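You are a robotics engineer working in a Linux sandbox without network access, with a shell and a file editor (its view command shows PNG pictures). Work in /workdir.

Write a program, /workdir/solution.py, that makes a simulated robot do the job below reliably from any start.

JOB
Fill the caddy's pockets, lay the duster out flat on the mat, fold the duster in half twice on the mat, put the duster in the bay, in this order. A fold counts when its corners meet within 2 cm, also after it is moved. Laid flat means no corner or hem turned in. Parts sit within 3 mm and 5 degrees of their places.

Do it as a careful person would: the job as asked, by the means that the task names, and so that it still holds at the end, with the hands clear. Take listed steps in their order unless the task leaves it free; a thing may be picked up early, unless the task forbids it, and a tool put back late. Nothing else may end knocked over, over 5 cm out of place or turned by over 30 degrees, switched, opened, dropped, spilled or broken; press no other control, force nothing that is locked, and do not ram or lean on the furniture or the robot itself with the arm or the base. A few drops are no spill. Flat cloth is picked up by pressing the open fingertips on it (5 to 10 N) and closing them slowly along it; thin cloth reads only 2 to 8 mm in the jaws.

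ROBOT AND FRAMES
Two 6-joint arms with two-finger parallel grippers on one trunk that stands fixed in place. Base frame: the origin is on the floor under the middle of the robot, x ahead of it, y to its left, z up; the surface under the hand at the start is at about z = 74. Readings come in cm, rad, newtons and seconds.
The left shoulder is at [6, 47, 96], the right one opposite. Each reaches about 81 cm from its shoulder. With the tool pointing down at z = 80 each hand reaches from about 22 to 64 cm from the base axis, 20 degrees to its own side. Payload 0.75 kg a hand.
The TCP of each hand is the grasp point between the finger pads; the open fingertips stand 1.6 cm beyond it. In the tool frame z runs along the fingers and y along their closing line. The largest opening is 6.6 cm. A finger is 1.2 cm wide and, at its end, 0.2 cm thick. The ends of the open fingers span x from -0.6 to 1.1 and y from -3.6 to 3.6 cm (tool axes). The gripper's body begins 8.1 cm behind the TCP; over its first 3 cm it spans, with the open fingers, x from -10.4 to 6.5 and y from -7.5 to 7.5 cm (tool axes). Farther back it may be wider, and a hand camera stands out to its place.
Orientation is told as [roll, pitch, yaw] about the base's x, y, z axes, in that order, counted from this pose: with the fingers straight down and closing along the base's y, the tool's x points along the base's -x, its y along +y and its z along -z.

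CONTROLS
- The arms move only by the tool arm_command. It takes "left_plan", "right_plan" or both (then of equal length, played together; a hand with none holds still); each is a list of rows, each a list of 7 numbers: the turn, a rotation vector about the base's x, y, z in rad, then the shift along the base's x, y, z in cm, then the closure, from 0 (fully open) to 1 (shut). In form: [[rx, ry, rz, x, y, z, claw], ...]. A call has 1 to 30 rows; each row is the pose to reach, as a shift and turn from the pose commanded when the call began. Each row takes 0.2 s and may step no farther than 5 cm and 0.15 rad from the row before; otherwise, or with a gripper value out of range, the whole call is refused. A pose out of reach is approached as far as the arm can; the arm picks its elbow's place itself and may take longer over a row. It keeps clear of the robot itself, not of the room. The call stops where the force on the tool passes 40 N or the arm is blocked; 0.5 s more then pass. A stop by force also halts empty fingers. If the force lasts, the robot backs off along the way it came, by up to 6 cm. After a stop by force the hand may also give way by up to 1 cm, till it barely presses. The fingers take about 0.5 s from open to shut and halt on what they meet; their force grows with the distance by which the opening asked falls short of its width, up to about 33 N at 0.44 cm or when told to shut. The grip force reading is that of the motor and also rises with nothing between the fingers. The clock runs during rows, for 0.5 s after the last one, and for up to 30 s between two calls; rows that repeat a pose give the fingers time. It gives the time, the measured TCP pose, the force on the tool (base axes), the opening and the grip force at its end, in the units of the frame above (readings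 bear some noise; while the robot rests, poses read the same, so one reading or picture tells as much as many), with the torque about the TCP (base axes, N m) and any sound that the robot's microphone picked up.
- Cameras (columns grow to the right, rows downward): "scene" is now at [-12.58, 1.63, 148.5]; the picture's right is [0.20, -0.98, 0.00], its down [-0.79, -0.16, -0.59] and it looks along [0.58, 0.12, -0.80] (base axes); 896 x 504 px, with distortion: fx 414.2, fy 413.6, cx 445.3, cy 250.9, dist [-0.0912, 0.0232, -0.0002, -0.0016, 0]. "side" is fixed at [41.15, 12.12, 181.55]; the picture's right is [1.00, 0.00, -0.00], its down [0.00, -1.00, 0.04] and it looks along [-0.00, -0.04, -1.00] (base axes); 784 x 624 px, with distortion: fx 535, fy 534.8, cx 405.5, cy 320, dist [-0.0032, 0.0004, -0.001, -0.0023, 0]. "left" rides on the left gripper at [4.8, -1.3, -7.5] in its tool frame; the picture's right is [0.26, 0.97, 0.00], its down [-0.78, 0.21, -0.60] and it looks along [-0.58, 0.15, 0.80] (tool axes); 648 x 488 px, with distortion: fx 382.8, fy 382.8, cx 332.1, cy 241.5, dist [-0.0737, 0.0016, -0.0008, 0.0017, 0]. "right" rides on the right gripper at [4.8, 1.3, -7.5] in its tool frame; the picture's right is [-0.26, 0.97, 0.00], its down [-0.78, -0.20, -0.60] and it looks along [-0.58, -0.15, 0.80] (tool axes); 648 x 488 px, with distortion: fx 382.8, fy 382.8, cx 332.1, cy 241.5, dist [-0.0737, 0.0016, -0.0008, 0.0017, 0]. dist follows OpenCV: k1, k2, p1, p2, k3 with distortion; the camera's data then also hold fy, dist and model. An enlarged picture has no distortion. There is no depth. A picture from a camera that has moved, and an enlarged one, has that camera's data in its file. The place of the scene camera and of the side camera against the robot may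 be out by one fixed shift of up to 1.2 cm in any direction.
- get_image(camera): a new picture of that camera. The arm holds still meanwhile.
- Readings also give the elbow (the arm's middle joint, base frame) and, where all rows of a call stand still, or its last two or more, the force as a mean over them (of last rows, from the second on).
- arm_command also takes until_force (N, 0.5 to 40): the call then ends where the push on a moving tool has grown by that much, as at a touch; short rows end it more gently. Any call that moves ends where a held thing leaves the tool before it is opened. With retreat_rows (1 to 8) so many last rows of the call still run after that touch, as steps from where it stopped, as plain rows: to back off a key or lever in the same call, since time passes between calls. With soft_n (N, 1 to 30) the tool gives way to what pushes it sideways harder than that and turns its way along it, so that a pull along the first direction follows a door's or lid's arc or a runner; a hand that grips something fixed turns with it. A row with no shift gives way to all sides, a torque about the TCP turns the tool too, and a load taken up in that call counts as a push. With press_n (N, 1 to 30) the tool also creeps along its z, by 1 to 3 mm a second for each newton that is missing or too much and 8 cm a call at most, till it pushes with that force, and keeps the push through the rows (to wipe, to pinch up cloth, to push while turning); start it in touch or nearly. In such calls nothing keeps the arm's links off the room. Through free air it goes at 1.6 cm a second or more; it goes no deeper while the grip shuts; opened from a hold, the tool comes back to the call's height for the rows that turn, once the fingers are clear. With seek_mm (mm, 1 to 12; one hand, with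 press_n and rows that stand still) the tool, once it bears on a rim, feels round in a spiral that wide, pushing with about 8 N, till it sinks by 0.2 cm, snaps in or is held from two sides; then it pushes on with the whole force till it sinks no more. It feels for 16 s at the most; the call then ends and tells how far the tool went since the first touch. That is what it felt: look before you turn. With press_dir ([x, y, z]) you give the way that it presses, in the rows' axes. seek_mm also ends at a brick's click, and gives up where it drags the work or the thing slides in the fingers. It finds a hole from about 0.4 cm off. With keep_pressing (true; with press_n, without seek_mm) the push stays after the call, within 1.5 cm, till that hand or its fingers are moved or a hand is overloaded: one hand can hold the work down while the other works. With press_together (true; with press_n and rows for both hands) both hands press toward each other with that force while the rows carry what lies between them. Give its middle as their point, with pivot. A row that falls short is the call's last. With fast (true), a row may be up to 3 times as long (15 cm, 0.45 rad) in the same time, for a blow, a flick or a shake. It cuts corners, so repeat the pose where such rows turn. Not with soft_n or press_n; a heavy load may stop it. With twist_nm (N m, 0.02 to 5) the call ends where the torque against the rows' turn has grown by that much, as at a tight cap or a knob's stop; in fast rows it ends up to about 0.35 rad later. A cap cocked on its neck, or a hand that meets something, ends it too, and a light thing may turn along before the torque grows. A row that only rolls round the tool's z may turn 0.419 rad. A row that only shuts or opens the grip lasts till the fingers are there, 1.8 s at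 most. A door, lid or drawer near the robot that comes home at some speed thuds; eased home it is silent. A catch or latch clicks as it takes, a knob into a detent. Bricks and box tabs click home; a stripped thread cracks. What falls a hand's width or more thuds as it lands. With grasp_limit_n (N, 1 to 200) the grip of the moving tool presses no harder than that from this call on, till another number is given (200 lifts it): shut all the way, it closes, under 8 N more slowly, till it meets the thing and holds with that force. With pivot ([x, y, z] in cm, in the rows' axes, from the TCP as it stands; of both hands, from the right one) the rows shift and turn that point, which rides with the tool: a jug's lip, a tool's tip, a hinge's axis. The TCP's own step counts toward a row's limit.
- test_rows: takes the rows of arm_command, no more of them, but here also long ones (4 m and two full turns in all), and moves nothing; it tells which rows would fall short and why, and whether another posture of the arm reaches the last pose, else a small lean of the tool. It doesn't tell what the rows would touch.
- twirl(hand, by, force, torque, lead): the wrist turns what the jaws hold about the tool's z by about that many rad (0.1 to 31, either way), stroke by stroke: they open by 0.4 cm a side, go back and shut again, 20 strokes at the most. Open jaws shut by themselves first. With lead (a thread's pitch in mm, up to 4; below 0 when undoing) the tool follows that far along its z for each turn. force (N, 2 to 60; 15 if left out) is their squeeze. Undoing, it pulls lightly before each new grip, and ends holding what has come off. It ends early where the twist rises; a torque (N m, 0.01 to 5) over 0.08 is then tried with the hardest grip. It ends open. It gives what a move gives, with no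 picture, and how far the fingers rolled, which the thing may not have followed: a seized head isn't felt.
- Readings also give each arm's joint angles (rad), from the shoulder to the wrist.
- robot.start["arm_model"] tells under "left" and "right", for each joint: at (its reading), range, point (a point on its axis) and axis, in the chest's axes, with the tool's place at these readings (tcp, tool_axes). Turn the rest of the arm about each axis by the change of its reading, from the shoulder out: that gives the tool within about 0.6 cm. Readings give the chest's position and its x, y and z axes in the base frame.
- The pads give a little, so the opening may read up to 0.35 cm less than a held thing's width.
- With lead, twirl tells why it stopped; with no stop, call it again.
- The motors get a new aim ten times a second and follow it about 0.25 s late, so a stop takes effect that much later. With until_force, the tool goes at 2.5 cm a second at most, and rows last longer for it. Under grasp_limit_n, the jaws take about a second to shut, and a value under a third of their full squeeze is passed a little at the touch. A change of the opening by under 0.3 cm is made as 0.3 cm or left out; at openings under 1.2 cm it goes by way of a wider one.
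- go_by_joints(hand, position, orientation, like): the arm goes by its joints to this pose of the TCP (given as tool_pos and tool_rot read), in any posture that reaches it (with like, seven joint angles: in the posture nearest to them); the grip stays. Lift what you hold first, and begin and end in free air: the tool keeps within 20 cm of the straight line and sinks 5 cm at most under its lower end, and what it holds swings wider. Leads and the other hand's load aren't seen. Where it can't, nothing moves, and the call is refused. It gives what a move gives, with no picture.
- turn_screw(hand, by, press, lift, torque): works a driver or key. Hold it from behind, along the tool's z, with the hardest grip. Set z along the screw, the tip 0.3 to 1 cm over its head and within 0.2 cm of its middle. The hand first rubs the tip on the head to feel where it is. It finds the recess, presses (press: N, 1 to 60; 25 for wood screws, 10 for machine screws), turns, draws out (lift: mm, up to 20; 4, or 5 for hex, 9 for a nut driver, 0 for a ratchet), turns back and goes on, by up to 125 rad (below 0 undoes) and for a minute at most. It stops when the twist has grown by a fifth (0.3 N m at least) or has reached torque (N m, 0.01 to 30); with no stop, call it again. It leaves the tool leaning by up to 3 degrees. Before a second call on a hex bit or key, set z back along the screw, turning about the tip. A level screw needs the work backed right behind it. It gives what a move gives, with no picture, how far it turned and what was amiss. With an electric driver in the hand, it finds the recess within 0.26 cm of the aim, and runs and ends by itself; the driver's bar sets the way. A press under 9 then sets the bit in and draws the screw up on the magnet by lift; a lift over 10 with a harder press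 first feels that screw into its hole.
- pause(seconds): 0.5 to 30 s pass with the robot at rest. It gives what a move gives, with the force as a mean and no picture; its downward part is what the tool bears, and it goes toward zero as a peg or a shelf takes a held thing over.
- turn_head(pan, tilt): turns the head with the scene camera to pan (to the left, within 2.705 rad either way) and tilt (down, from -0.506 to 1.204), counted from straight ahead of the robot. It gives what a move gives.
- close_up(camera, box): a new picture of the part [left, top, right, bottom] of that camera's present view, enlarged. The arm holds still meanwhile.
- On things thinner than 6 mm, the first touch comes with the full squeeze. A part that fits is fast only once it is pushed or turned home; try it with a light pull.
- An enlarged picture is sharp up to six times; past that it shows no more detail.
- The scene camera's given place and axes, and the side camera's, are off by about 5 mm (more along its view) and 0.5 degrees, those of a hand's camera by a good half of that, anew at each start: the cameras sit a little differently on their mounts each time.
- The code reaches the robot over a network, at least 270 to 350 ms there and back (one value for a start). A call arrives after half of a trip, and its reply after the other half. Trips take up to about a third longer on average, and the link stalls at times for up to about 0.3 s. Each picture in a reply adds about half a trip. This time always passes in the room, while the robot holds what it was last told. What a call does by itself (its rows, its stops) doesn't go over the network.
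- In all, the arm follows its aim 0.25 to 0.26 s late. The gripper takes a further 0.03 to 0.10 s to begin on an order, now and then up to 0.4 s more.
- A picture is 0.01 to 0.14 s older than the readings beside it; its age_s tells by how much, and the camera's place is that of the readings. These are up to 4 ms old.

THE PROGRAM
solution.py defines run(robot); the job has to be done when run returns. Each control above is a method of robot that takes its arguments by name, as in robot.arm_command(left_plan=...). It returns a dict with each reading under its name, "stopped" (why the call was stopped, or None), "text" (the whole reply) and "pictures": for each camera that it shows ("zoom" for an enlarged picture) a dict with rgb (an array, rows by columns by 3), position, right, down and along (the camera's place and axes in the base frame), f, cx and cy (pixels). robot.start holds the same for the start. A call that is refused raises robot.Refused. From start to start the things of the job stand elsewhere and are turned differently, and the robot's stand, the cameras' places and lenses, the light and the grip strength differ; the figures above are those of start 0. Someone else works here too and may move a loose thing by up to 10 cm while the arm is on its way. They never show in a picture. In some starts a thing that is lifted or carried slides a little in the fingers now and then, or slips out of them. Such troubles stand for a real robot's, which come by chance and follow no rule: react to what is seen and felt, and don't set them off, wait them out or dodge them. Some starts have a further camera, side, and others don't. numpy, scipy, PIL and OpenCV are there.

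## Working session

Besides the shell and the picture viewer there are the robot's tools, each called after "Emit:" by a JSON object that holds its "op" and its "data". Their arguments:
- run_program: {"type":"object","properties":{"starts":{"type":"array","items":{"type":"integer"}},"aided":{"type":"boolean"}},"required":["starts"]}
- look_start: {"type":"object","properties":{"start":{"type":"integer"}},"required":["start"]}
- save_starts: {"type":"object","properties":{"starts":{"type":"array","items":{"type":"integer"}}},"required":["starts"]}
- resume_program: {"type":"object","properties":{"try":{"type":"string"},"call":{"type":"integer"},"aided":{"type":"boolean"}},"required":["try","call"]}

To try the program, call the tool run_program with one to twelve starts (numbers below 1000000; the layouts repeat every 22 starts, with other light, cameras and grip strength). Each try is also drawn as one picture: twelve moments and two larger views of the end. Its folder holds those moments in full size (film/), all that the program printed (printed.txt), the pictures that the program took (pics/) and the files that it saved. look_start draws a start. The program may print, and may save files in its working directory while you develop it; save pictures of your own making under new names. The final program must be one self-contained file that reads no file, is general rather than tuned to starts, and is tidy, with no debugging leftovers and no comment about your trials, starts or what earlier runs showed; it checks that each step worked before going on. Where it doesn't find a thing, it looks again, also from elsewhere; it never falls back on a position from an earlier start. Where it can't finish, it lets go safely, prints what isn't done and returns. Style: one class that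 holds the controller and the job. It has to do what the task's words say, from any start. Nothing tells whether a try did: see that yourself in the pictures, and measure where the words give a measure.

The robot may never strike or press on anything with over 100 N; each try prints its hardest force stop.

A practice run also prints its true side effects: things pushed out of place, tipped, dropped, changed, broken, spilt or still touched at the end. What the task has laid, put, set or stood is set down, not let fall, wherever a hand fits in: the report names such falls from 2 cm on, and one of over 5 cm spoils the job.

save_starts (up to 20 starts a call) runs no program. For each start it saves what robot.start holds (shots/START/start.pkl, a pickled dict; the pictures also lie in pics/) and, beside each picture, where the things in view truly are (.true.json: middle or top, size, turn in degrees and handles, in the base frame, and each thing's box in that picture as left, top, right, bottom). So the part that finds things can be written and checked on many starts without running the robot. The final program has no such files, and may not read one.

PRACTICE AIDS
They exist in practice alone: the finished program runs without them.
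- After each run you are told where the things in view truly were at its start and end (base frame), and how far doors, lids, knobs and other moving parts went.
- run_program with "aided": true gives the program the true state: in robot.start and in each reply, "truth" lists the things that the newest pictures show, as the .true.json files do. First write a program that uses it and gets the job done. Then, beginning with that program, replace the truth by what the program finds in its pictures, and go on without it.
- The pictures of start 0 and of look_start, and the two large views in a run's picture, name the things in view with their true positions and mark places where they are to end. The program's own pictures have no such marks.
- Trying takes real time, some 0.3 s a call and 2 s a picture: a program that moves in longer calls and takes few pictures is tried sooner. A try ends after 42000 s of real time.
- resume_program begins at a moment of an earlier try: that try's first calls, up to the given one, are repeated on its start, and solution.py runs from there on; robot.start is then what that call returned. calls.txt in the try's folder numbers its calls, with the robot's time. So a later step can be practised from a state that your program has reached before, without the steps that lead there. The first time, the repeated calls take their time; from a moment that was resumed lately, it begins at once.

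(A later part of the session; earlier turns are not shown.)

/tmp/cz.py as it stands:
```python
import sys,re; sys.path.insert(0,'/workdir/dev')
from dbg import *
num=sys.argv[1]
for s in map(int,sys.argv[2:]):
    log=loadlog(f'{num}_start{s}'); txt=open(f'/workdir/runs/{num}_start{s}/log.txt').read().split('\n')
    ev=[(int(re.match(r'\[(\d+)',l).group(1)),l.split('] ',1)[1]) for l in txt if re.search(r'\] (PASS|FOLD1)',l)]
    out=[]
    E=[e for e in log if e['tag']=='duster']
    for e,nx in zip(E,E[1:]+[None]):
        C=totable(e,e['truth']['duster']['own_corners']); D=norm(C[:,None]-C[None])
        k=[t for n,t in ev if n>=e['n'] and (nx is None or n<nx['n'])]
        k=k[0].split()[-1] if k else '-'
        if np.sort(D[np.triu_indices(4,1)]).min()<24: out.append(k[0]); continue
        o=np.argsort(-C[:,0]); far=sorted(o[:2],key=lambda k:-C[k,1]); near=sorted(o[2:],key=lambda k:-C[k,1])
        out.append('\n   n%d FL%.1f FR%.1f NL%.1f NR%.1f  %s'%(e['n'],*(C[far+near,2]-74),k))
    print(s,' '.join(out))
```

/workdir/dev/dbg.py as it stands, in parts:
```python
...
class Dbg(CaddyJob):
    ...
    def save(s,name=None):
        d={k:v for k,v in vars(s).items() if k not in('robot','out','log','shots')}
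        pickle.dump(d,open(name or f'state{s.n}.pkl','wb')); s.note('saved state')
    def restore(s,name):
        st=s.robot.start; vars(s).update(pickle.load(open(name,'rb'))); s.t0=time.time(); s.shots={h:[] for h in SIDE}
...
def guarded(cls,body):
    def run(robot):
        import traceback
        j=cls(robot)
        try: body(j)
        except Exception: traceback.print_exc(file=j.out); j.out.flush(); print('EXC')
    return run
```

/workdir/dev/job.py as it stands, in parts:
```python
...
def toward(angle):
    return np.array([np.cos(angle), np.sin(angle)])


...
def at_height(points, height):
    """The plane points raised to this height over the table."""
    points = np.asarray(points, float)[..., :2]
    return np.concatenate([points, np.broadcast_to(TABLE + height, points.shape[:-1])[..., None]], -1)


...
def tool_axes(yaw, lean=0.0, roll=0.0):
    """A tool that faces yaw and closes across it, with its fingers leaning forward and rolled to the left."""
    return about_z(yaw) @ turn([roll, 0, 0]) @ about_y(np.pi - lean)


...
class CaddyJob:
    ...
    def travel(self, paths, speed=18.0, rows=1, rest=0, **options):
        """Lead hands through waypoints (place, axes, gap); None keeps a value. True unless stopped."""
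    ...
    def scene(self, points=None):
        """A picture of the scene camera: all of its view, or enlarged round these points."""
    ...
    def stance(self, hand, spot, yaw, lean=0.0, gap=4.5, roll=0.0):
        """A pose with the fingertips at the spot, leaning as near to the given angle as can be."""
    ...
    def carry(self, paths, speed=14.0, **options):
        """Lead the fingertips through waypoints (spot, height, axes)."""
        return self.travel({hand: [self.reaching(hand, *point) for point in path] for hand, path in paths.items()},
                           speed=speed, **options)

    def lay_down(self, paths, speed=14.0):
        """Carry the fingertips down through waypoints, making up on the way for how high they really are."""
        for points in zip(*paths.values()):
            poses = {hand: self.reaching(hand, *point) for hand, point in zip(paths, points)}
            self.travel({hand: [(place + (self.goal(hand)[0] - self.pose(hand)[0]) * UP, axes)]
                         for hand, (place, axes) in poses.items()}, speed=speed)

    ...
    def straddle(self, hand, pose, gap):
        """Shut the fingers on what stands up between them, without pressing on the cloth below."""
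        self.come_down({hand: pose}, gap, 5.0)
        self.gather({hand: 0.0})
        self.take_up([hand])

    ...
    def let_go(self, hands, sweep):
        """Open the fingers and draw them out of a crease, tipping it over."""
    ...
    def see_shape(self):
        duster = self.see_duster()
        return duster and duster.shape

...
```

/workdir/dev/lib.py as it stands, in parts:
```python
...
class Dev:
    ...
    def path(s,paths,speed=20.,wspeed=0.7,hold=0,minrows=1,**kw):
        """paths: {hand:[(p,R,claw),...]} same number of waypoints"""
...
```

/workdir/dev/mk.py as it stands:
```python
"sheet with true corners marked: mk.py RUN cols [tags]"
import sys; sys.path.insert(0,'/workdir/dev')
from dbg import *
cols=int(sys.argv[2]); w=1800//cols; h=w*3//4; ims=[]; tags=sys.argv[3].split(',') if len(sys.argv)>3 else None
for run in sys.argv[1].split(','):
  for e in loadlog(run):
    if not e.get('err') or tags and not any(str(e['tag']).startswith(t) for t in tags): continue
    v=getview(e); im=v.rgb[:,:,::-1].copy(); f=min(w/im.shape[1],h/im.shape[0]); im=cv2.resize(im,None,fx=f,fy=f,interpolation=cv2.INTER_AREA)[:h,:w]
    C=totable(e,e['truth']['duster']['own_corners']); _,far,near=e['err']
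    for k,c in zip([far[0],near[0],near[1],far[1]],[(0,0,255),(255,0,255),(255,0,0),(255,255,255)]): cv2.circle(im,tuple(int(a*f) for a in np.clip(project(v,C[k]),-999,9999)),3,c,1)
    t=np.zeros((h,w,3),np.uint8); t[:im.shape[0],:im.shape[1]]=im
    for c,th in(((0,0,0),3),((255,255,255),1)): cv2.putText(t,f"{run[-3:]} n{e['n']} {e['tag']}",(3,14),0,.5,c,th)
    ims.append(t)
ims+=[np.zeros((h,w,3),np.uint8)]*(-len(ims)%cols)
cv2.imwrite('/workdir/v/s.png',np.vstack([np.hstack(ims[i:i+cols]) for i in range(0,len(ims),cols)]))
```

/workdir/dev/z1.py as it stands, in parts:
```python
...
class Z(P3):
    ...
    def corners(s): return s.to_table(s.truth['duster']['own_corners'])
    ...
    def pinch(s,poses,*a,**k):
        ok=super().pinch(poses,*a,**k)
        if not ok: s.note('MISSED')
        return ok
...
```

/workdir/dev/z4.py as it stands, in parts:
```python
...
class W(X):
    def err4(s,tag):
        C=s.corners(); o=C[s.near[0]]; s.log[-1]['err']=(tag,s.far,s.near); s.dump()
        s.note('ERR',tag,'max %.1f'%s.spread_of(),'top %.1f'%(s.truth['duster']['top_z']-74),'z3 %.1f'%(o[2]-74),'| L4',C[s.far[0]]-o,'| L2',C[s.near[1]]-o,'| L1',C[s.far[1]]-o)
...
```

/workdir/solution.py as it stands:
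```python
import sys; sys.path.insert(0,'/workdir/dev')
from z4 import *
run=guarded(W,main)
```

View /workdir/v/s.png

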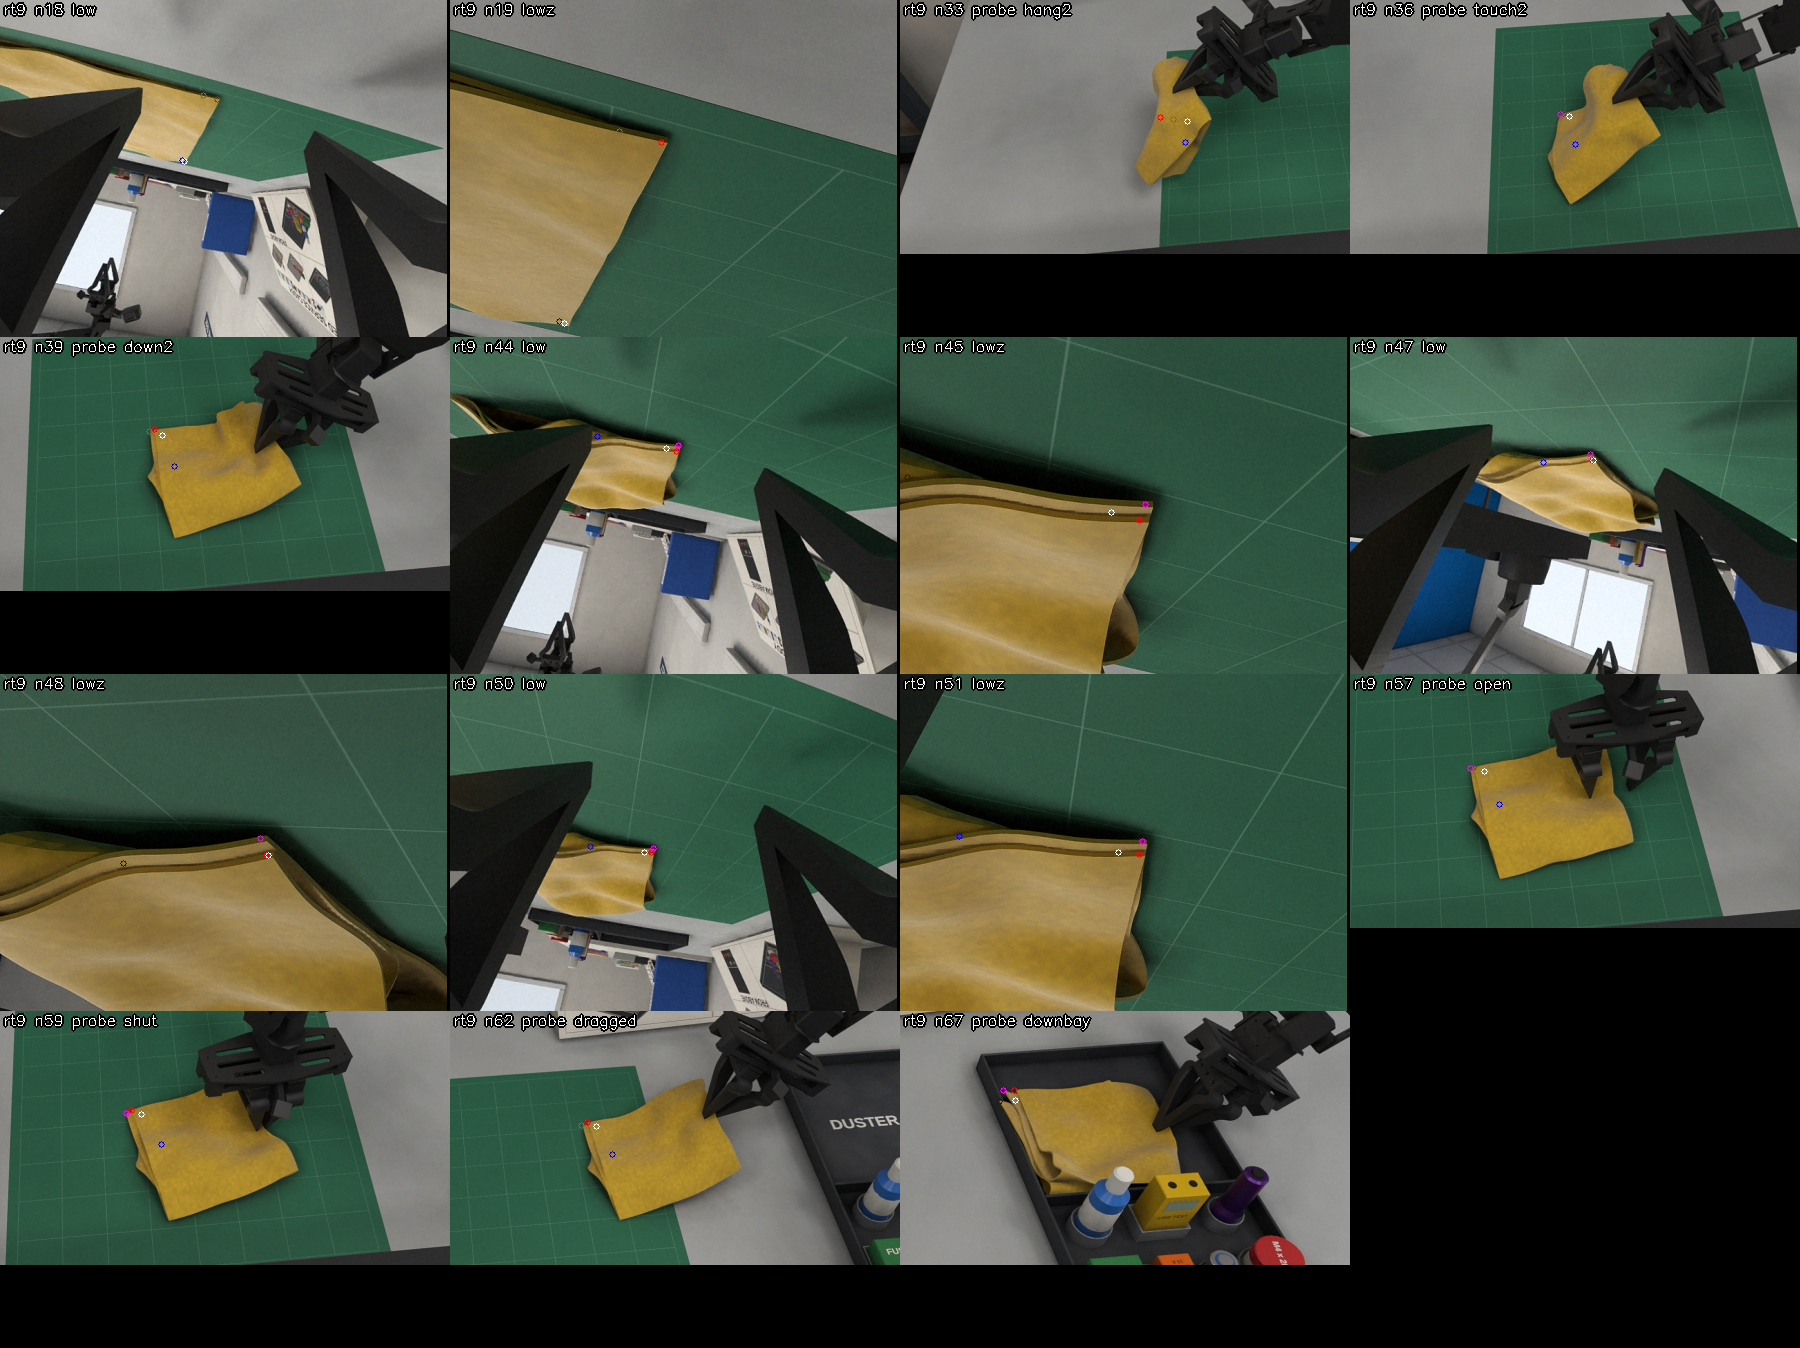

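```bash
cd /workdir; for n in 0 1 3 5 6 7 8 9 10 13 14 16; do echo "== $n"; grep -h -E "ERR (fold1|fold2|still)|FOLD2|  strip" runs/052_start$n/log.txt | sed 's/^\[[0-9]*|p[0-9]*|//; s/|r[0-9]*\]//' | cut -c1-150; done; python3 /tmp/cz.py 052 0 1 3 5 2>&1 | head -60
```

```text
== 0
t1073 ERR fold1 [-0.6  -0.09  0.  ] [-0.9   0.01  0.  ] top 1.9
t1073   strip True True
t1073 FOLD2 0.6
t1118 ERR fold2 max 2.1 top 2.7 | inL [-0.01 -0.5  -0.1 ] | inR [-0.4   0.21 -0.2 ] | outR [ 1.08 -1.32 -0.2 ]
t1526 ERR fold1 [-1.09  0.42 -0.1 ] [-2.04 -2.87  0.4 ] top 2.5
t1526   strip False True
== 1
t1070 ERR fold1 [-0.9  -0.41  0.  ] [-0.69 -0.91  0.  ] top 2.0
t1070   strip True True
t1070 FOLD2 0.9
t1120 ERR fold2 max 2.6 top 2.8 | inL [-1.4   0.49  0.3 ] | inR [-1.6  -0.01  0.  ] | outR [-0.88 -2.01  0.1 ]
== 3
t1426 ERR fold1 [-0.3  0.1 -0.2] [-1.4  -0.41 -0.2 ] top 2.6
t1426   strip True True
t1426 FOLD2 0.6
t1522 ERR fold2 max 3.1 top 3.4 | inL [-0.6  0.6 -0.2] | inR [-1.    0.19 -0.3 ] | outR [-1.88 -2.21 -0.3 ]
== 5
t470 ERR fold1 [-0.7  0.4 -0.1] [-1.4  -0.49  0.  ] top 2.1
t470   strip True True
t470 FOLD2 0.9
t522 ERR fold2 max 3.4 top 2.7 | inL [ 0.1  0.5 -0.8] | inR [-2.41 -1.59 -1.3 ] | outR [ 0.99 -1.4  -1.3 ]
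== 6
t583 ERR fold1 [-0.   0.5 -1.5] [-1.1 -0.   0. ] top 1.9
t583   strip True True
t583 FOLD2 0.6
t633 ERR still strip [ 0.3  0.3 -1.6] [-0.7 -0.4 -0.1] top 3.8
t783 ERR fold1 [-0.7  0.7 -0.2] [-1.5  0.1 -0.2] top 2.0
t783   strip True True
t783 FOLD2 0.9
t831 ERR still strip [-0.1  1.1 -0.4] [-1.9  -1.81 -0.4 ] top 4.6
t1067 ERR fold1 [-0.4 -1.1  0. ] [-2.4  -1.71 -1.6 ] top 2.8
t1067   strip False True
t1180 ERR fold1 [-0.9  0.9  0. ] [-0.3 -0.  -1.1] top 3.5
t1180   strip True True
t1180 FOLD2 0.6
t1225 ERR still strip [-0.8  0.8  0. ] [-0.2  0.1 -1. ] top 3.8
t1383 ERR fold1 [-1.3 -0.  -0.1] [ 0.  -0.3 -0.9] top 3.2
t1383   strip True True
t1383 FOLD2 0.9
t1426 ERR still strip [-2.2   1.19 -0.2 ] [-0.3 -1.2 -0.8] top 5.6
t1548 ERR fold1 [-0.8 -0.8 -0.1] [-2.2  -0.71 -0.7 ] top 1.9
t1548   strip True True
t1548 FOLD2 0.6
t1586 ERR still strip [-1.9   1.29  0.  ] [-1.79 -2.7  -0.7 ] top 4.9
== 7
== 8
t867 ERR fold1 [-0.   0.3 -0.9] [-0.6   0.09 -0.9 ] top 1.9
t867   strip True True
t867 FOLD2 0.6
t921 ERR fold2 max 1.7 top 2.4 | inL [ 0.2  0.1 -0.9] | inR [-0.5   0.29 -0.9 ] | outR [ 0.71 -0.89 -1.2 ]
== 9
t502 ERR fold1 [-1.9  -0.19  0.  ] [-1.5  -0.19  0.  ] top 2.0
t502   strip True True
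t502 FOLD2 0.9
t541 ERR still strip [-1.7  -0.59  0.  ] [-2.   -0.29  0.  ] top 4.1
t821 ERR fold1 [-0.2 -0.1 -1.7] [-0.5  0.2  0.1] top 2.1
t821   strip True True
t821 FOLD2 0.6
t864 ERR fold2 max 2.5 top 3.8 | inL [-1.9   0.81 -1.4 ] | inR [-1.6   0.41 -1.5 ] | outR [-1.6   0.21 -1.6 ]
t1253 ERR fold1 [-1.2  0.8 -1.1] [-0.5  0.5 -0.9] top 1.9
t1253   strip True True
t1253 FOLD2 0.9
t1306 ERR fold2 max 4.3 top 2.7 | inL [ 2.6   0.69 -0.4 ] | inR [ 2.8  -0.01 -1.1 ] | outR [ 4.   -0.51 -1.6 ]
t1671 ERR fold1 [-1.1 -0.1  0. ] [-0.9 -1.  -1.3] top 2.2
t1671   strip True True
t1671 FOLD2 0.6
t1717 ERR still strip [-1.89  2.71  0.  ] [-1.01 -2.3  -1.6 ] top 4.7
== 10
t683 ERR fold1 [-1.1  0.  -0.1] [-0.9 -0.5  0.1] top 1.9
t683   strip True True
t683 FOLD2 0.6
t749 ERR fold2 max 2.4 top 2.8 | inL [-1.9  0.6 -0.5] | inR [-1.1  0.1 -0.5] | outR [-0.5 -1.4 -0.4]
== 13
t932 ERR fold1 [-0.31  1.6  -1.9 ] [ 0.1 -0.2 -1.2] top 2.0
t932   strip True True
t932 FOLD2 0.9
t972 ERR still strip [ 0.19  1.4  -1.7 ] [ 0.2 -0.3 -1. ] top 5.3
t1446 ERR fold1 [-1.2   0.19 -0.4 ] [-0.19 -1.3  -2.5 ] top 2.7
t1446   strip True True
t1446 FOLD2 0.6
t1490 ERR fold2 max 8.1 top 3.1 | inL [-0.4 -0.4  0. ] | inR [-2.8   0.38  0.  ] | outR [-6.27 -5.14  0.  ]
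== 14
t836 ERR fold1 [-3.4  3.3 -1.6] [-0.7  1.4 -1. ] top 1.9
t836   strip False True
t1002 ERR fold1 [-5.2  2.   0.6] [-1.5  2.3  0. ] top 2.3
t1002   strip False True
t1612 ERR fold1 [-1.   0.9  1. ] [-1.9 -0.   0. ] top 1.8
t1612   strip False True
== 16
t733 ERR fold1 [-1.2  -0.02 -0.1 ] [-1.1   0.18  0.  ] top 2.8
t733   strip True True
t733 FOLD2 0.9
t774 ERR still strip [-2.32  0.96  0.8 ] [-1.97 -1.64  0.  ] top 3.7
t929 ERR fold1 [ 0.2  0.  -0.2] [-0.49 -0.41 -1.  ] top 2.1
t929   strip False True
t929 FOLD2 0.6
t975 ERR fold2 max 1.4 top 2.5 | inL [-0.1  0.2 -0.1] | inR [-1.2   0.08 -0.8 ] | outR [-0.29 -0.61 -1.1 ]
t1419 ERR fold1 [-3.85  2.43 -0.8 ] [-2.93 -3.76  0.  ] top 3.8
t1419   strip False True
t1590 ERR fold1 [-0.58 -1.11 -0.6 ] [-0.68 -0.91  0.  ] top 2.4
t1590   strip True True
t1590 FOLD2 0.9
t1640 ERR fold2 max 5.4 top 3.4 | inL [-1.71  0.57 -0.9 ] | inR [-0.59 -0.51 -0.9 ] | outR [-4.76 -2.29 -0.9 ]
0 t t r r r t t r r r r t h t h 
   n450 FL0.1 FR0.1 NL0.1 NR0.1  FOLD1 - - - - r r r r r 
   n613 FL0.2 FR0.1 NL0.1 NR0.1  hem 
   n630 FL0.1 FR0.1 NL0.1 NR0.1  FOLD1 - r 
   n663 FL0.3 FR0.1 NL0.1 NR0.1  hem 
   n680 FL0.2 FR0.2 NL0.1 NR0.1  -
1 t r r r 
   n200 FL0.1 FR0.1 NL-2.0 NR0.1  bend 
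   n207 FL0.1 FR0.1 NL-2.0 NR0.1  hem r t t r r r t h 
   n393 FL0.3 FR0.7 NL0.5 NR2.5  bend 
   n406 FL0.3 FR0.7 NL0.5 NR1.1  hem 
   n423 FL0.5 FR0.1 NL0.5 NR0.1  turn h 
   n457 FL0.1 FR0.1 NL0.1 NR0.1  FOLD1 - - - - r r r r 
   n604 FL0.9 FR0.1 NL0.6 NR1.0  rough 
   n623 FL0.1 FR0.1 NL0.9 NR0.7  turn h 
   n662 FL0.1 FR0.1 NL0.4 NR0.1  hem 
   n677 FL0.1 FR0.1 NL0.5 NR0.1  turn -
3 t r r r r r 
   n254 FL0.1 FR0.1 NL0.1 NR0.1  bend 
   n268 FL0.1 FR0.1 NL0.1 NR0.4  turn h 
   n301 FL0.1 FR0.1 NL0.1 NR0.2  hem 
   n325 FL0.3 FR0.1 NL0.1 NR0.9  turn h 
   n361 FL0.1 FR0.3 NL0.5 NR0.3  hem t r r 
   n432 FL0.9 FR0.3 NL0.6 NR0.6  hem 
   n455 FL0.8 FR0.3 NL0.9 NR0.5  hem 
   n479 FL0.8 FR0.1 NL0.1 NR0.3  turn h 
   n520 FL0.6 FR0.1 NL0.1 NR0.1  hem 
   n538 FL0.6 FR0.1 NL0.1 NR0.4  turn h 
   n581 FL0.1 FR0.8 NL0.3 NR0.4  hem 
   n600 FL0.1 FR0.4 NL0.1 NR0.1  FOLD1 - - - - r r r -
5 t r 
   n183 FL0.1 FR0.1 NL1.0 NR0.1  hem 
   n201 FL0.2 FR0.1 NL0.3 NR0.1  FOLD1 - - - - t r r r r t h 
   n407 FL0.1 FR0.1 NL0.5 NR0.6  hem 
   n431 FL0.1 FR0.1 NL0.5 NR0.8  turn h 
   n468 FL0.1 FR0.1 NL0.1 NR0.5  hem 
   n486 FL0.1 FR0.1 NL0.1 NR0.1  bend 
   n493 FL0.1 FR0.1 NL0.1 NR0.1  turn h 
   n526 FL1.0 FR0.4 NL0.2 NR0.1  bend 
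   n539 FL0.9 FR0.4 NL0.3 NR0.1  rough h h t r 
   n634 FL1.8 FR1.8 NL0.1 NR0.9  hem 
   n651 FL1.8 FR1.9 NL0.2 NR0.1  hem r 
   n690 FL1.8 FR2.1 NL0.1 NR0.1  hem -
```

```bash
cd /workdir; for r in $(ls -d runs/0[01]*_start* runs/02[0-5]_start* | awk -F_ '!s[$1]++'); do echo "=== $r"; grep -v -E "^import|^from|^run=" $r/solution.py | tr '\n' ' ' | cut -c1-420; echo; done
```

```text
=== runs/003_start0
def run(robot):     print(os.getcwd(), os.listdir('.'))     print([a for a in dir(robot) if not a.startswith('_')])     print(robot.start.get('truth'))     def call(name, **k):         t=time.time(); r=getattr(robot,name)(**k)         print('>>',name,'real %.1f'%(time.time()-t),'pics',{c:p['rgb'].shape for c,p in r.get('pictures',{}).items()},list(r.keys()))         print(r['text'])         return r     r=call('arm_c

=== runs/004_start0
def run(robot):     d=Dev(robot); d.full=robot.start['pictures']     C=d.dus(); A=C[2]     L='left'     d.path({L:[([A[0]+1.2,A[1]+1,82],tool(0.5),0.45)],'right':[([33,-55,101],None,0)]}); d.show('above',L)     d.pic(L)     r=d.go(L,[A[0]+1.2,A[1]+1,73],until_force=6,speed=8); d.show('touch',L); print(r['text'])     d.pic(L)     r=d.go(L,c=1,minrows=8,press_n=7); d.show('pinch',L); print(r['text'])     d.pic(L)     d

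=== runs/005_start10
def run(robot):     print(time.ctime())     d=Dev(robot); d.full=robot.start['pictures']     C=d.dus(); cen=np.array(d.truth['duster']['centre']); mat=np.array(d.truth['mat']['top'])     park(d); top(d,cen,18)     ia=int(np.argmax(np.linalg.norm((C-cen)[:,:2],axis=1))); A=C[ia]; u=unit((cen-A)[:2]); print('A',ia)     pinch(d,L,A[:2]+1.8*u,np.arctan2(u[1],u[0]))     d.path({L:[(d.cmd[L][0]+[0,0,15],None),([40,0,116],t

=== runs/006_start14
def run(robot):     sys.stdout=open('log.txt','w')     d=Dev(robot); d.full=robot.start['pictures']; mat=np.array(d.truth['mat']['top'])     pickle.dump({k:v for k,v in robot.start.items() if k!='pictures'},open('start.pkl','wb'))     park(d); top(d,mat,22); d.look('scene',mat,22); d.pic('scene')     rng=np.random.default_rng(1)     for h,s in((Rr,-1),(L,1)):         k=0         while k<26:             p=np.array([rn

=== runs/007_start0
def run(robot):     j=Dbg(robot)     j.park(LEFT,RIGHT)     j.note('table',j.find_table(),j.mat,np.degrees(turn_of(j.scene_fix[0])),j.scene_fix[1])     for h in (RIGHT,LEFT):         j.tag='cal'; ok=j.calibrate(h); a=j.arms[h].errors         j.note(h,ok,len(j.shots[h]),'%.2f'%j.refit_arm(h),np.degrees(a[:6]),a[6:12],np.degrees(a[12:]))         for g in(6.59,3.5,0.0):             j.tag='fing'; p=at_height(j.mat.centre

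=== runs/008_start10
def body(j):     setup(j); j.scene(box(j.truth['duster']['centre'],20))     C=j.dus(); cen=j.to_table(j.truth['duster']['centre']); mat=j.mat.centre     A=C[2]; u=unit((cen-A)[:2]); yaw=j.face(L,A,heading(u))     j.tryp(L,A[:2]+4.5*u,yaw,u,gap=4.)     yaw=-1.2     j.carry({L:[(j.tip(L),15,j.face(L,A,heading(u))),([38,2],41,yaw),([38,-14],39,yaw)]}); j.scene(np.vstack([box([38,-14],14),box([38,-14],14,45.)])); j.dus('

=== runs/009_start13
def body(j):     j.restore('/workdir/runs/008_start13/state74.pkl')     C=j.dus(); rng=np.random.default_rng(1); h=R_     base=0.28*(C[1]+C[2])+0.22*(C[0]+C[3])     j.carry({h:[(base,12,0.5)]})     for gap in (3.,4.2,6.5):       for mode,press in (('lim30',.5),('lim30',1.2),('lim7',.5),('steps',.5),('pressn',0)):         xy=base[:2]+rng.uniform([-2,-7],[4,5]); yaw=rng.uniform(-.2,1.3)         p,R=j.tp(h,xy,0.15,yaw) 

=== runs/010_start13
def edge_spots(j,C,il,ir,side=1.8,deep=2.9):     e=unit((C[il]-C[ir])[:2]); n=across(e); cen=C.mean(0)     n=n*np.sign(n@(cen-C[il])[:2]); a=heading(e)     return {L:(C[il][:2]-side*e+deep*n,wrap(a+np.pi)),R_:(C[ir][:2]+side*e+deep*n,a)} def toward_pass(j,w,x0,cy):     Y={L:-np.pi/2,R_:np.pi/2}     j.go({h:[(j.tip(h),9,Y[h],.3),([x0+26,cy+SIDE[h]*w/2],29,Y[h],.3)] for h in SIDE},rest=2); j.show('up',L,R_)     j.scene

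=== runs/011_start13
def body(j):     j.restore('/workdir/runs/008_start13/state74.pkl')     h=R_; gap=4.5; k=0     j.carry({h:[([45,-10],12,1.5,.3)]})     for deep in (2.9,1.8,0.8):       for mode in ('unload','small','redo','unload2'):         C=j.to_table(j.truth['duster']['own_corners'])         e=unit((C[2]-C[1])[:2]); n=across(e); k+=1         xy=C[1][:2]+e*(2.+(k*3.7)%11)+deep*n; yaw=heading(e)         p,R=j.tp(h,xy,0.15,yaw,.3); 

=== runs/012_start13
def body(j):     j.restore('/workdir/runs/008_start13/state74.pkl'); j.resync(); mat=j.mat.centre; cy=np.clip(0,mat[1]-3,mat[1]+3); x0=mat[0]-10     j.away(L,R_); C=j.look('start'); j.save()     S=edge_spots(j,C,3,0); j.nip(S,least=.3); w=norm(S[L][0]-S[R_][0])+.8     toward_pass(j,w,x0,cy); C=j.look('flat'); j.save()     ml,mr=(C[2]+C[3])[:2]/2,(C[0]+C[1])[:2]/2; e=unit(ml-mr); a=heading(e)     j.nip({L:(ml-2.2*e,wr

=== runs/013_start13
def body(j):     j.restore('/workdir/runs/012_start13/state102.pkl'); j.resync(); C=j.dus(); j.note(C)     yl=C[3][1]; yr=C[1][1]     trial(j,R_,[35,yr+1.6],0.,gap=4.5,roll=.07,slide=(0,2.2),tag='R edge slide')     trial(j,L,[34,yl-1.8],0.,gap=4.5,roll=-.07,tag='L edge still')     j.away(L,R_); C=j.look('a'); yl=max(C[3][1],C[2][1]); yr=min(C[1][1],C[0][1])     trial(j,R_,[35,-8],0.,gap=6.5,press=2.,step=.5,tag='R mi

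=== runs/014_start13
def body(j):     j.restore('/workdir/runs/012_start13/state102.pkl'); j.resync(); C=j.dus(); h=R_; mat=j.mat.centre     ml,mr=(C[2]+C[3])[:2]/2,(C[0]+C[1])[:2]/2; e=unit(ml-mr); n=across(e); c=(ml+mr)/2+7*n; a=heading(-n); j.note('c',c,a)     j.note(soft(j,{h:(c,a)}));      j.go({h:[(c+y*e,z,a) for y,z in ((0,5),(0,11),(3,15.5))]},speed=10,rest=1); j.look('tent2'); j.show('up',h)     j.go({h:[(c+y*e,z,a) for y,z in((

=== runs/015_start13
def body(j):     j.restore('/workdir/runs/008_start13/state74.pkl'); j.resync(); mat=j.mat.centre; cy=np.clip(0,mat[1]-3,mat[1]+3)     j.away(L,R_); j.resync(); C=j.look('start')     S=edge_spots(j,C,3,0); soft(j,S,gap=4.5,force=4,step=.7,least=.3); firm(j,L,R_); w=norm(S[L][0]-S[R_][0])+.8     lay_pass(j,w,mat[0]+14,cy); C=j.look('flat'); j.save()     fold1(j,C,cy,mat[0]-8); C=j.look('fold1'); j.save()     ml,mr=(C[

=== runs/016_start13
def body(j):     j.restore('/workdir/runs/015_start13/state103.pkl'); j.resync(); C=j.dus(); h=R_; mat=j.mat.centre     ml,mr=(C[2]+C[3])[:2]/2,(C[0]+C[1])[:2]/2; e=unit(ml-mr); n=across(e); c=(ml+mr)/2+7.2*n; a=heading(-n); j.note('c',c,a)     feather(j,h,c,a,over=.08); j.glance(h); j.look('pinched'); firm(j,h)     mfold2(j,h,c,e,a) 

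=== runs/017_start13
def body(j):     j.restore('/workdir/runs/015_start13/state103.pkl'); j.resync(); C=j.dus(); h=R_; mat=j.mat.centre     ml,mr=(C[2]+C[3])[:2]/2,(C[0]+C[1])[:2]/2; e=unit(ml-mr); n=across(e); m=(ml+mr)/2; a=heading(-n)     soft(j,{h:(m+13.0*n,a)},gap=6.5,force=4,step=.6); j.glance(h); j.look('pinched',m+7*n,17)     j.aim[h]=(j.reading(h)[0]-1.*UP,j.aim[h][1])     j.shift(h,4.5*UP,speed=6); j.show('lift',h); j.look('li

=== runs/018_start13
def body(j):     j.restore('/workdir/runs/017_start13/state132.pkl'); j.resync(); C=j.dus(); h=R_; mat=j.mat.centre     v=j.scene(box([40.5,-13.9],14))     # packet outline from the yellow silhouette     m=colours(v); Y=((m.hue>35)&(m.hue<62)&(m.sat>.5)&(m.val>50)).astype(np.uint8)     P=on_level(v,np.argwhere(Y)[::7,::-1].astype(float),.4)[:,:2].astype(np.float32)     r=cv2.minAreaRect(P); B=cv2.boxPoints(r); j.note

=== runs/019_start13
def body(j):     j.restore('/workdir/runs/017_start13/state132.pkl'); j.resync(); h=R_     for name,to in (('spare lock relay',[30,-23]),('pocket line tester',[32,-76])):         t=j.truth[name]; p=j.to_table(t['centre']); yaw=j.face(h,p[:2],np.radians(t['yaw'])); z=max(1.2,2*(p[2]-74)-3.)         j.carry({h:[(j.tip(h),18,yaw),(p,18,yaw),(p,z,yaw)]},rest=1); j.move(h,gap=0.,rest=2); j.show(name,h)         j.carry({h:

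=== runs/020_start0
def body(j):     setup(j)     for k in range(6):         d=j.see_duster(); j.save(f's{k}.pkl')         if k==5: break         p=j.best_pair(d) if j.laid is not None else None         if p: j.note('pair %.2f'%p.merit,p.way,p.spots); j.spread(p.grips,p.way)         else: h,g=j.best_single(d); j.note('single',h); j.trail(h,g) 

=== runs/021_start9
def body(j):     j.restore('/workdir/runs/020_start9/s1.pkl'); d=j.see_duster(); p=j.best_pair(d)     for h,g in p.grips.items(): j.note(h,g.yaw,g.pose[0],inverse(j.arms[h],*g.pose),j.state[h+'_joint angles'],j.goal(h)[0])     j.come_down({h:g.pose for h,g in p.grips.items()},4.5); j.note(j.state['text']) 

=== runs/022_start3
def body(j):     j.restore('/workdir/runs/020_start3/s2.pkl'); d=j.see_duster(); p=j.best_pair(d)     for h,g in p.grips.items(): j.note(h,g.yaw,g.pose[0],inverse(j.arms[h],*g.pose),j.state[h+'_joint angles'],j.goal(h)[0],body_(g))     j.come_down({h:g.pose for h,g in p.grips.items()},4.5); j.note(j.state['text']); j.scene(); j.glance(R_) def body_(g): return job.body(*g.pose,4.5)[16:,2].min() 

=== runs/023_start0
def body(j):     setup(j); j.cloth_loop(8) 

=== runs/024_start0
NAMES=['small screw pot','spare push switch','spare lock relay','fuse case','pocket torch','pocket line tester','lens cleaner bottle'] def body(j):     setup(j); m=j.mat.centre; h=R_     j.tag='all'; j.scene()     j.tag='parts'; j.scene(np.vstack([at_height(square(m+[0,-26],[25,12]),z) for z in (0,9)]))     j.tag='caddy'; j.scene(at_height(square(m+[-1,-46.5],[19,13]),1.))     j.tag='pockets'; j.scene(at_height(squar

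=== runs/025_start0
def body(j):     setup(j); h=R_     for y in (-45,-25):       for yaw,gap in ((np.pi/2,4.2),(np.pi/2,6.5),(0,4.2),(np.pi,4.2)):         j.move(h,np.array([32,y,95.]),tool_axes(yaw),gap)         for z in (78,):             p0,R0=j.aim[h]; rows=[[0,0,0,*(np.array([x,y,z])-p0).tolist(),1-gap/FULL_GAP] for x in np.arange(31,18,-.5)]             t=j.call('test_rows',right_plan=rows)['text']; j.note(y,yaw,gap,z,t[:420])   
```

```bash
cd /workdir; sed -n '224,248p' runs/053_start9/calls.txt | cut -c1-140; wc -l runs/053_start9/calls.txt; cat dev/cl3.py; sed -n '/^def tool_axes/,/^def [a-z_]*(.*):$/p;/^def tip_pose/,/^$/p;/^def body/,/^$/p' src/a_geom.py; cat runs/053_start9/printed.txt | tail -5
```

```text
224 462.1 s arm_command
225 463.5 s arm_command
226 467.8 s arm_command
227 468.0 s close_up
228 468.5 s close_up
229 473.4 s arm_command
230 474.8 s arm_command
231 476.0 s arm_command
232 480.4 s arm_command
233 481.9 s arm_command
234 485.7 s arm_command
235 487.3 s arm_command
236 488.9 s arm_command
237 490.8 s arm_command
238 492.0 s arm_command
239 493.2 s arm_command
240 500.6 s arm_command
241 505.0 s arm_command
242 506.4 s pause
243 506.7 s close_up
244 512.5 s arm_command
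245 512.8 s get_image
246 513.3 s close_up
247 518.9 s arm_command
248 523.5 s arm_command
300 runs/053_start9/calls.txt
from dbg import *
import job
class D3(Dbg):
    def play(s,rows,o):
        ok=super().play(rows,o)
        if 'short' in s.state['text']: s.note('   SHORT',' | '.join(l for l in s.state['text'].split('\n') if 'short' in l)[:300])
        return ok
    def take_up(s,hs):
        super().take_up(hs); s.note('  up',*[f"{h[0]} {s.tip(h)} o={s.opening(h)} g={s.state[h+'_grasp_force']}" for h in hs])
    def come_down(s,poses,*a):
        super().come_down(poses,*a)
        for h,(p,R) in poses.items(): s.plan.setdefault(h,p+tip_offset(R)); s.plan.setdefault(h+'y',R[:,1])
        s.dump()
        s.note('  at',*[f"{h[0]} e={s.pose(h)[0]-p} lean={np.degrees(np.arcsin(-R[2,0])):.0f} F={s.state[h+'_wrist_force'][2]}" for h,(p,R) in poses.items()])
    def smooth_out(s,hs,*a):
        s.note('  down',*[f"{h[0]} {s.tip(h)} o={s.opening(h)}" for h in hs]); super().smooth_out(hs,*a)
    def pull_taut(s,hold,*a):
        super().pull_taut(hold,*a); s.note('  width %.1f'%hold.width)
    def best_pair(s,*a):
        b=super().best_pair(*a); s.note('pair',b and (round(b.merit,2),b.way)); return b
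    def see_duster(s):
        d=super().see_duster(); s.plan={}
        if d is None: s.note('LOOK none'); return d
        s.log[-1]['plan']=s.plan; s.log[-1]['laid']=s.laid; s.log[-1]['tag']='duster'; s.dump()
        r=d.shape; t=s.truth.get('duster'); x=''
        if t:
            C=np.array(t['own_corners']); D=norm(C[:,None]-C[None]); x=f'true {t["lies_open"]} top {t["top_z"]-74:.1f} {[round(float(D[i,k]),1) for i,k in((0,1),(1,2),(2,3),(3,0),(0,2),(1,3))]}'
        s.note(f'LOOK {d.area/CLOTH**2:.2f} at',r.centre-s.mat.centre,r.sides,'%.0f'%np.degrees(r.yaw),r.blunt,'%.2f %.2f'%(r.stray,r.skew),x); s.save(f's{s.n}.pkl'); return d
    def dump(s): pickle.dump(s.log,open('log.pkl','wb'))
    def save(s,name):
        for v in s.frame.values(): v.maps.clear()
        pickle.dump({k:v for k,v in vars(s).items() if k not in('robot','out','log','shots')},open(name,'wb'))
def tool_axes(yaw, lean=0.0, roll=0.0):
    """A tool that faces yaw and closes across it, with its fingers leaning forward and rolled to the left."""
    return about_z(yaw) @ turn([roll, 0, 0]) @ about_y(np.pi - lean)


# ---------------------------------------------------------------- kinematics

def arm_shape(model, chest, side):
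def body(place, axes, gap):
    return place + hull_of(gap) @ axes.T

def tip_pose(spot, axes):
    return spot - tip_offset(axes), axes
```

```bash
cd /workdir; cat > dev/q1.py <<'E'
from z2 import *
class Q(Y):
    def pic(s,tag,c,h=0.):
        s.tag='probe '+tag; s.scene(np.vstack([box(c,13,0.),box(c,11,h+1)])); s.err4(tag); s.tag=None
    def grip2(s,strip,deep,shift=0.):
        hand=R_; base=strip.corners[1:3].mean(0)+[0,shift]; u=toward(strip.yaw)
        crease=s.stance(hand,at_height(base+1.2*u,.3),strip.yaw,gap=6.5)
        s.pinch({hand:crease},6.5,base+7*u); pose=crease
        if deep>1.3:
            s.travel({hand:[(crease[0]+4*UP,),(crease[0]+.5*UP,),(None,None,2.0),(crease[0]+6*UP,)]},speed=7)
            pose=s.stance(hand,at_height(base+deep*u,.45),strip.yaw); s.straddle(hand,pose,4.5)
        s.length=np.hypot(max(deep,14.6-deep),14.6)-2.5
        s.carry({hand:[(base+deep*u,11.,pose[1])]},speed=10); s.save(f'g{s.n}.pkl')
    def trial(s,end,phi=0.,drag=4.,roll=.6,lean=0.,look=False,hand=R_,pre=None,speed=10):
        Ln=s.length; u=toward(np.pi/2-phi); end=np.array(end,float); tag=f'p{phi} d{drag} r{roll} l{lean} {pre or ""}'
        way=lambda back,height,k:(end+back*u,height,tool_axes(0.,lean*k,roll*k),(0,-SIDE[hand]))
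        top=Ln-3+drag
        s.carry({hand:[way(top*.6,Ln-2,0.),way(top+1,Ln+2.5,0.)]},speed=14,rest=2)
        if look: s.pic('hang',end+top*u,Ln)
        s.lay_down({hand:[way(top,Ln-1.5,.2),way(7,8.5,.7),way(1.5,3.4,1.),way(0,1.2,1.)]},speed)
        s.pic(tag,end+8*u)
def strip_state(j):
    j.restore('/workdir/runs/053_start9/s16.pkl'); j.n=0; j.log=[]; return j.see_shape()
def main(j):
    sh=strip_state(j); j.grip2(sh,1.2)
    j.trial([34,-17],look=True); j.trial([34,-17],phi=-.4); j.trial([33,-17],phi=.4); j.trial([34,-19],drag=8,roll=.3)
    j.let_go([R_],np.array([0,-3.])); j.see_shape(); j.pic('free',[36,-10])
E
cat > solution.py <<'E'
import sys; sys.path.insert(0,'/workdir/dev')
from q1 import *
run=guarded(Q,main)
E
python3 -c "import solution"
```

```text
(no output)
```

Emit:
{"op": "resume_program", "data": {"try": "053_start9", "call": 243, "aided": true}}

```text
start 9: the program ran to its end; ended at 586 s after 37 calls; force stops 0; side effects: none; picture: runs/056_start9/film.png
truly, at the start (base frame, cm): lens cleaner bottle middle [56.5, -36.7, 78.8], turned 165.0 degrees; pocket line tester middle [27.2, -33.4, 77.4], turned 69.0 degrees; pocket torch middle [35.5, -31.1, 77.8], turned 45.0 degrees; fuse case middle [42.3, -34.2, 75.8], turned 6.0 degrees; spare lock relay middle [41.6, -25.8, 75.9], turned 62.0 degrees; spare push switch middle [48.1, -28.5, 75.8], turned -164.0 degrees; small screw pot middle [50.2, -36.2, 76.0], turned -158.0 degrees; duster middle [39.4, 13.9, 75.5], its own corners [[44.1, 20.2, 74.1], [40.2, 14.9, 74.1], [29.0, 5.1, 74.1], [29.5, 14.5, 74.1]], 28% lying open; mat top [39.6, -6.0, 74.0], turned -90.0 degrees; bay top [45.6, -52.5, 74.4], turned -90.0 degrees; service caddy middle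 [38.8, -52.5, 75.2], turned -90.0 degrees; leaflet middle [74.3, -35.7, 87.3], turned -87.0 degrees
truly, at the end (base frame, cm): lens cleaner bottle middle [32.6, -45.7, 79.2], turned 164.0 degrees; pocket line tester middle [32.7, -52.5, 77.8], turned 89.0 degrees; pocket torch middle [32.6, -59.4, 78.2], turned 43.0 degrees; fuse case middle [26.0, -45.1, 76.2], turned -90.0 degrees; spare lock relay middle [26.0, -50.4, 76.3], turned 90.0 degrees; spare push switch middle [26.1, -54.9, 76.2], turned 46.0 degrees; small screw pot middle [26.0, -59.9, 76.4], turned 171.0 degrees; duster middle [35.9, -12.0, 75.3], its own corners [[36.8, -1.6, 74.1], [33.7, -4.8, 74.1], [34.0, -7.1, 74.1], [37.7, -2.0, 74.1]], 25% lying open; mat top [39.6, -6.0, 74.0], turned -90.0 degrees; bay top [45.7, -52.5, 74.4], turned -90.0 degrees; service caddy middle [38.8, -52.5, 75.2], turned -90.0 degrees
```

```bash
cd /workdir; cut -c1-200 runs/056_start9/log.txt; python3 dev/mk.py 056_start9 3 probe
```

```text
[1|p1|t506|r2] LOOK 0.51 at [-2.4   2.59] [15.05 29.78 15.01 29.38] -3 [0.49 1.23 0.42 0.11] 1.12 0.03 true 0.51 top 1.8 [29.1, 0.4, 29.2, 0.9, 28.9, 29.4]
[4|p1|t515|r16]   at r e=[-0.01  0.08  0.02] lean=-1 F=1.6
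[7|p1|t528|r123]   up r [30.75 -3.23 75.12] o=0.25 g=31.3
[10|p2|t532|r157] ERR hang max 3.4 top 22.3 | inL [ 0.5 -0.8 -0.9] | inR [-1.71 -1.99 -1.1 ] | outR [-1.31 -3.1   0.2 ]
[15|p3|t540|r207] ERR p0.0 d4.0 r0.6 l0.0  max 3.5 top 3.5 | inL [-0.2  0.2 -0.6] | inR [-3.1  -1.39 -0.4 ] | outR [-2.21 -2.69 -0.6 ]
[21|p4|t551|r276] ERR p-0.4 d4.0 r0.6 l0.0  max 6.1 top 3.4 | inL [-1.2 -0.2 -0.4] | inR [-2.81 -2.19  0.2 ] | outR [-2.72 -5.39 -0.4 ]
[27|p5|t563|r351] ERR p0.4 d4.0 r0.6 l0.0  max 5.7 top 4.2 | inL [-0.9  0.6 -0.2] | inR [-3.3  -0.29  0.6 ] | outR [-4.21 -3.79 -0.2 ]
[33|p6|t574|r426] ERR p0.0 d8 r0.3 l0.0  max 6.2 top 4.2 | inL [-0.9  0.4  0. ] | inR [-3.91 -2.59  0.  ] | outR [-3.62 -4.99  0.  ]
[36|p7|t585|r469] LOOK 0.25 at [-3.51 -5.94] [14.06 16.48 13.62 15.79] 37 [0.41 0.22 1.12 1.83] 1.28 0.05 true 0.25 top 3.9 [4.5, 2.3, 6.3, 1.0, 6.2, 4.9]
[37|p8|t585|r470] ERR free max 6.3 top 3.9 | inL [-0.9  0.4  0. ] | inR [-4.01 -2.79  0.  ] | outR [-3.72 -5.09  0.  ]
```

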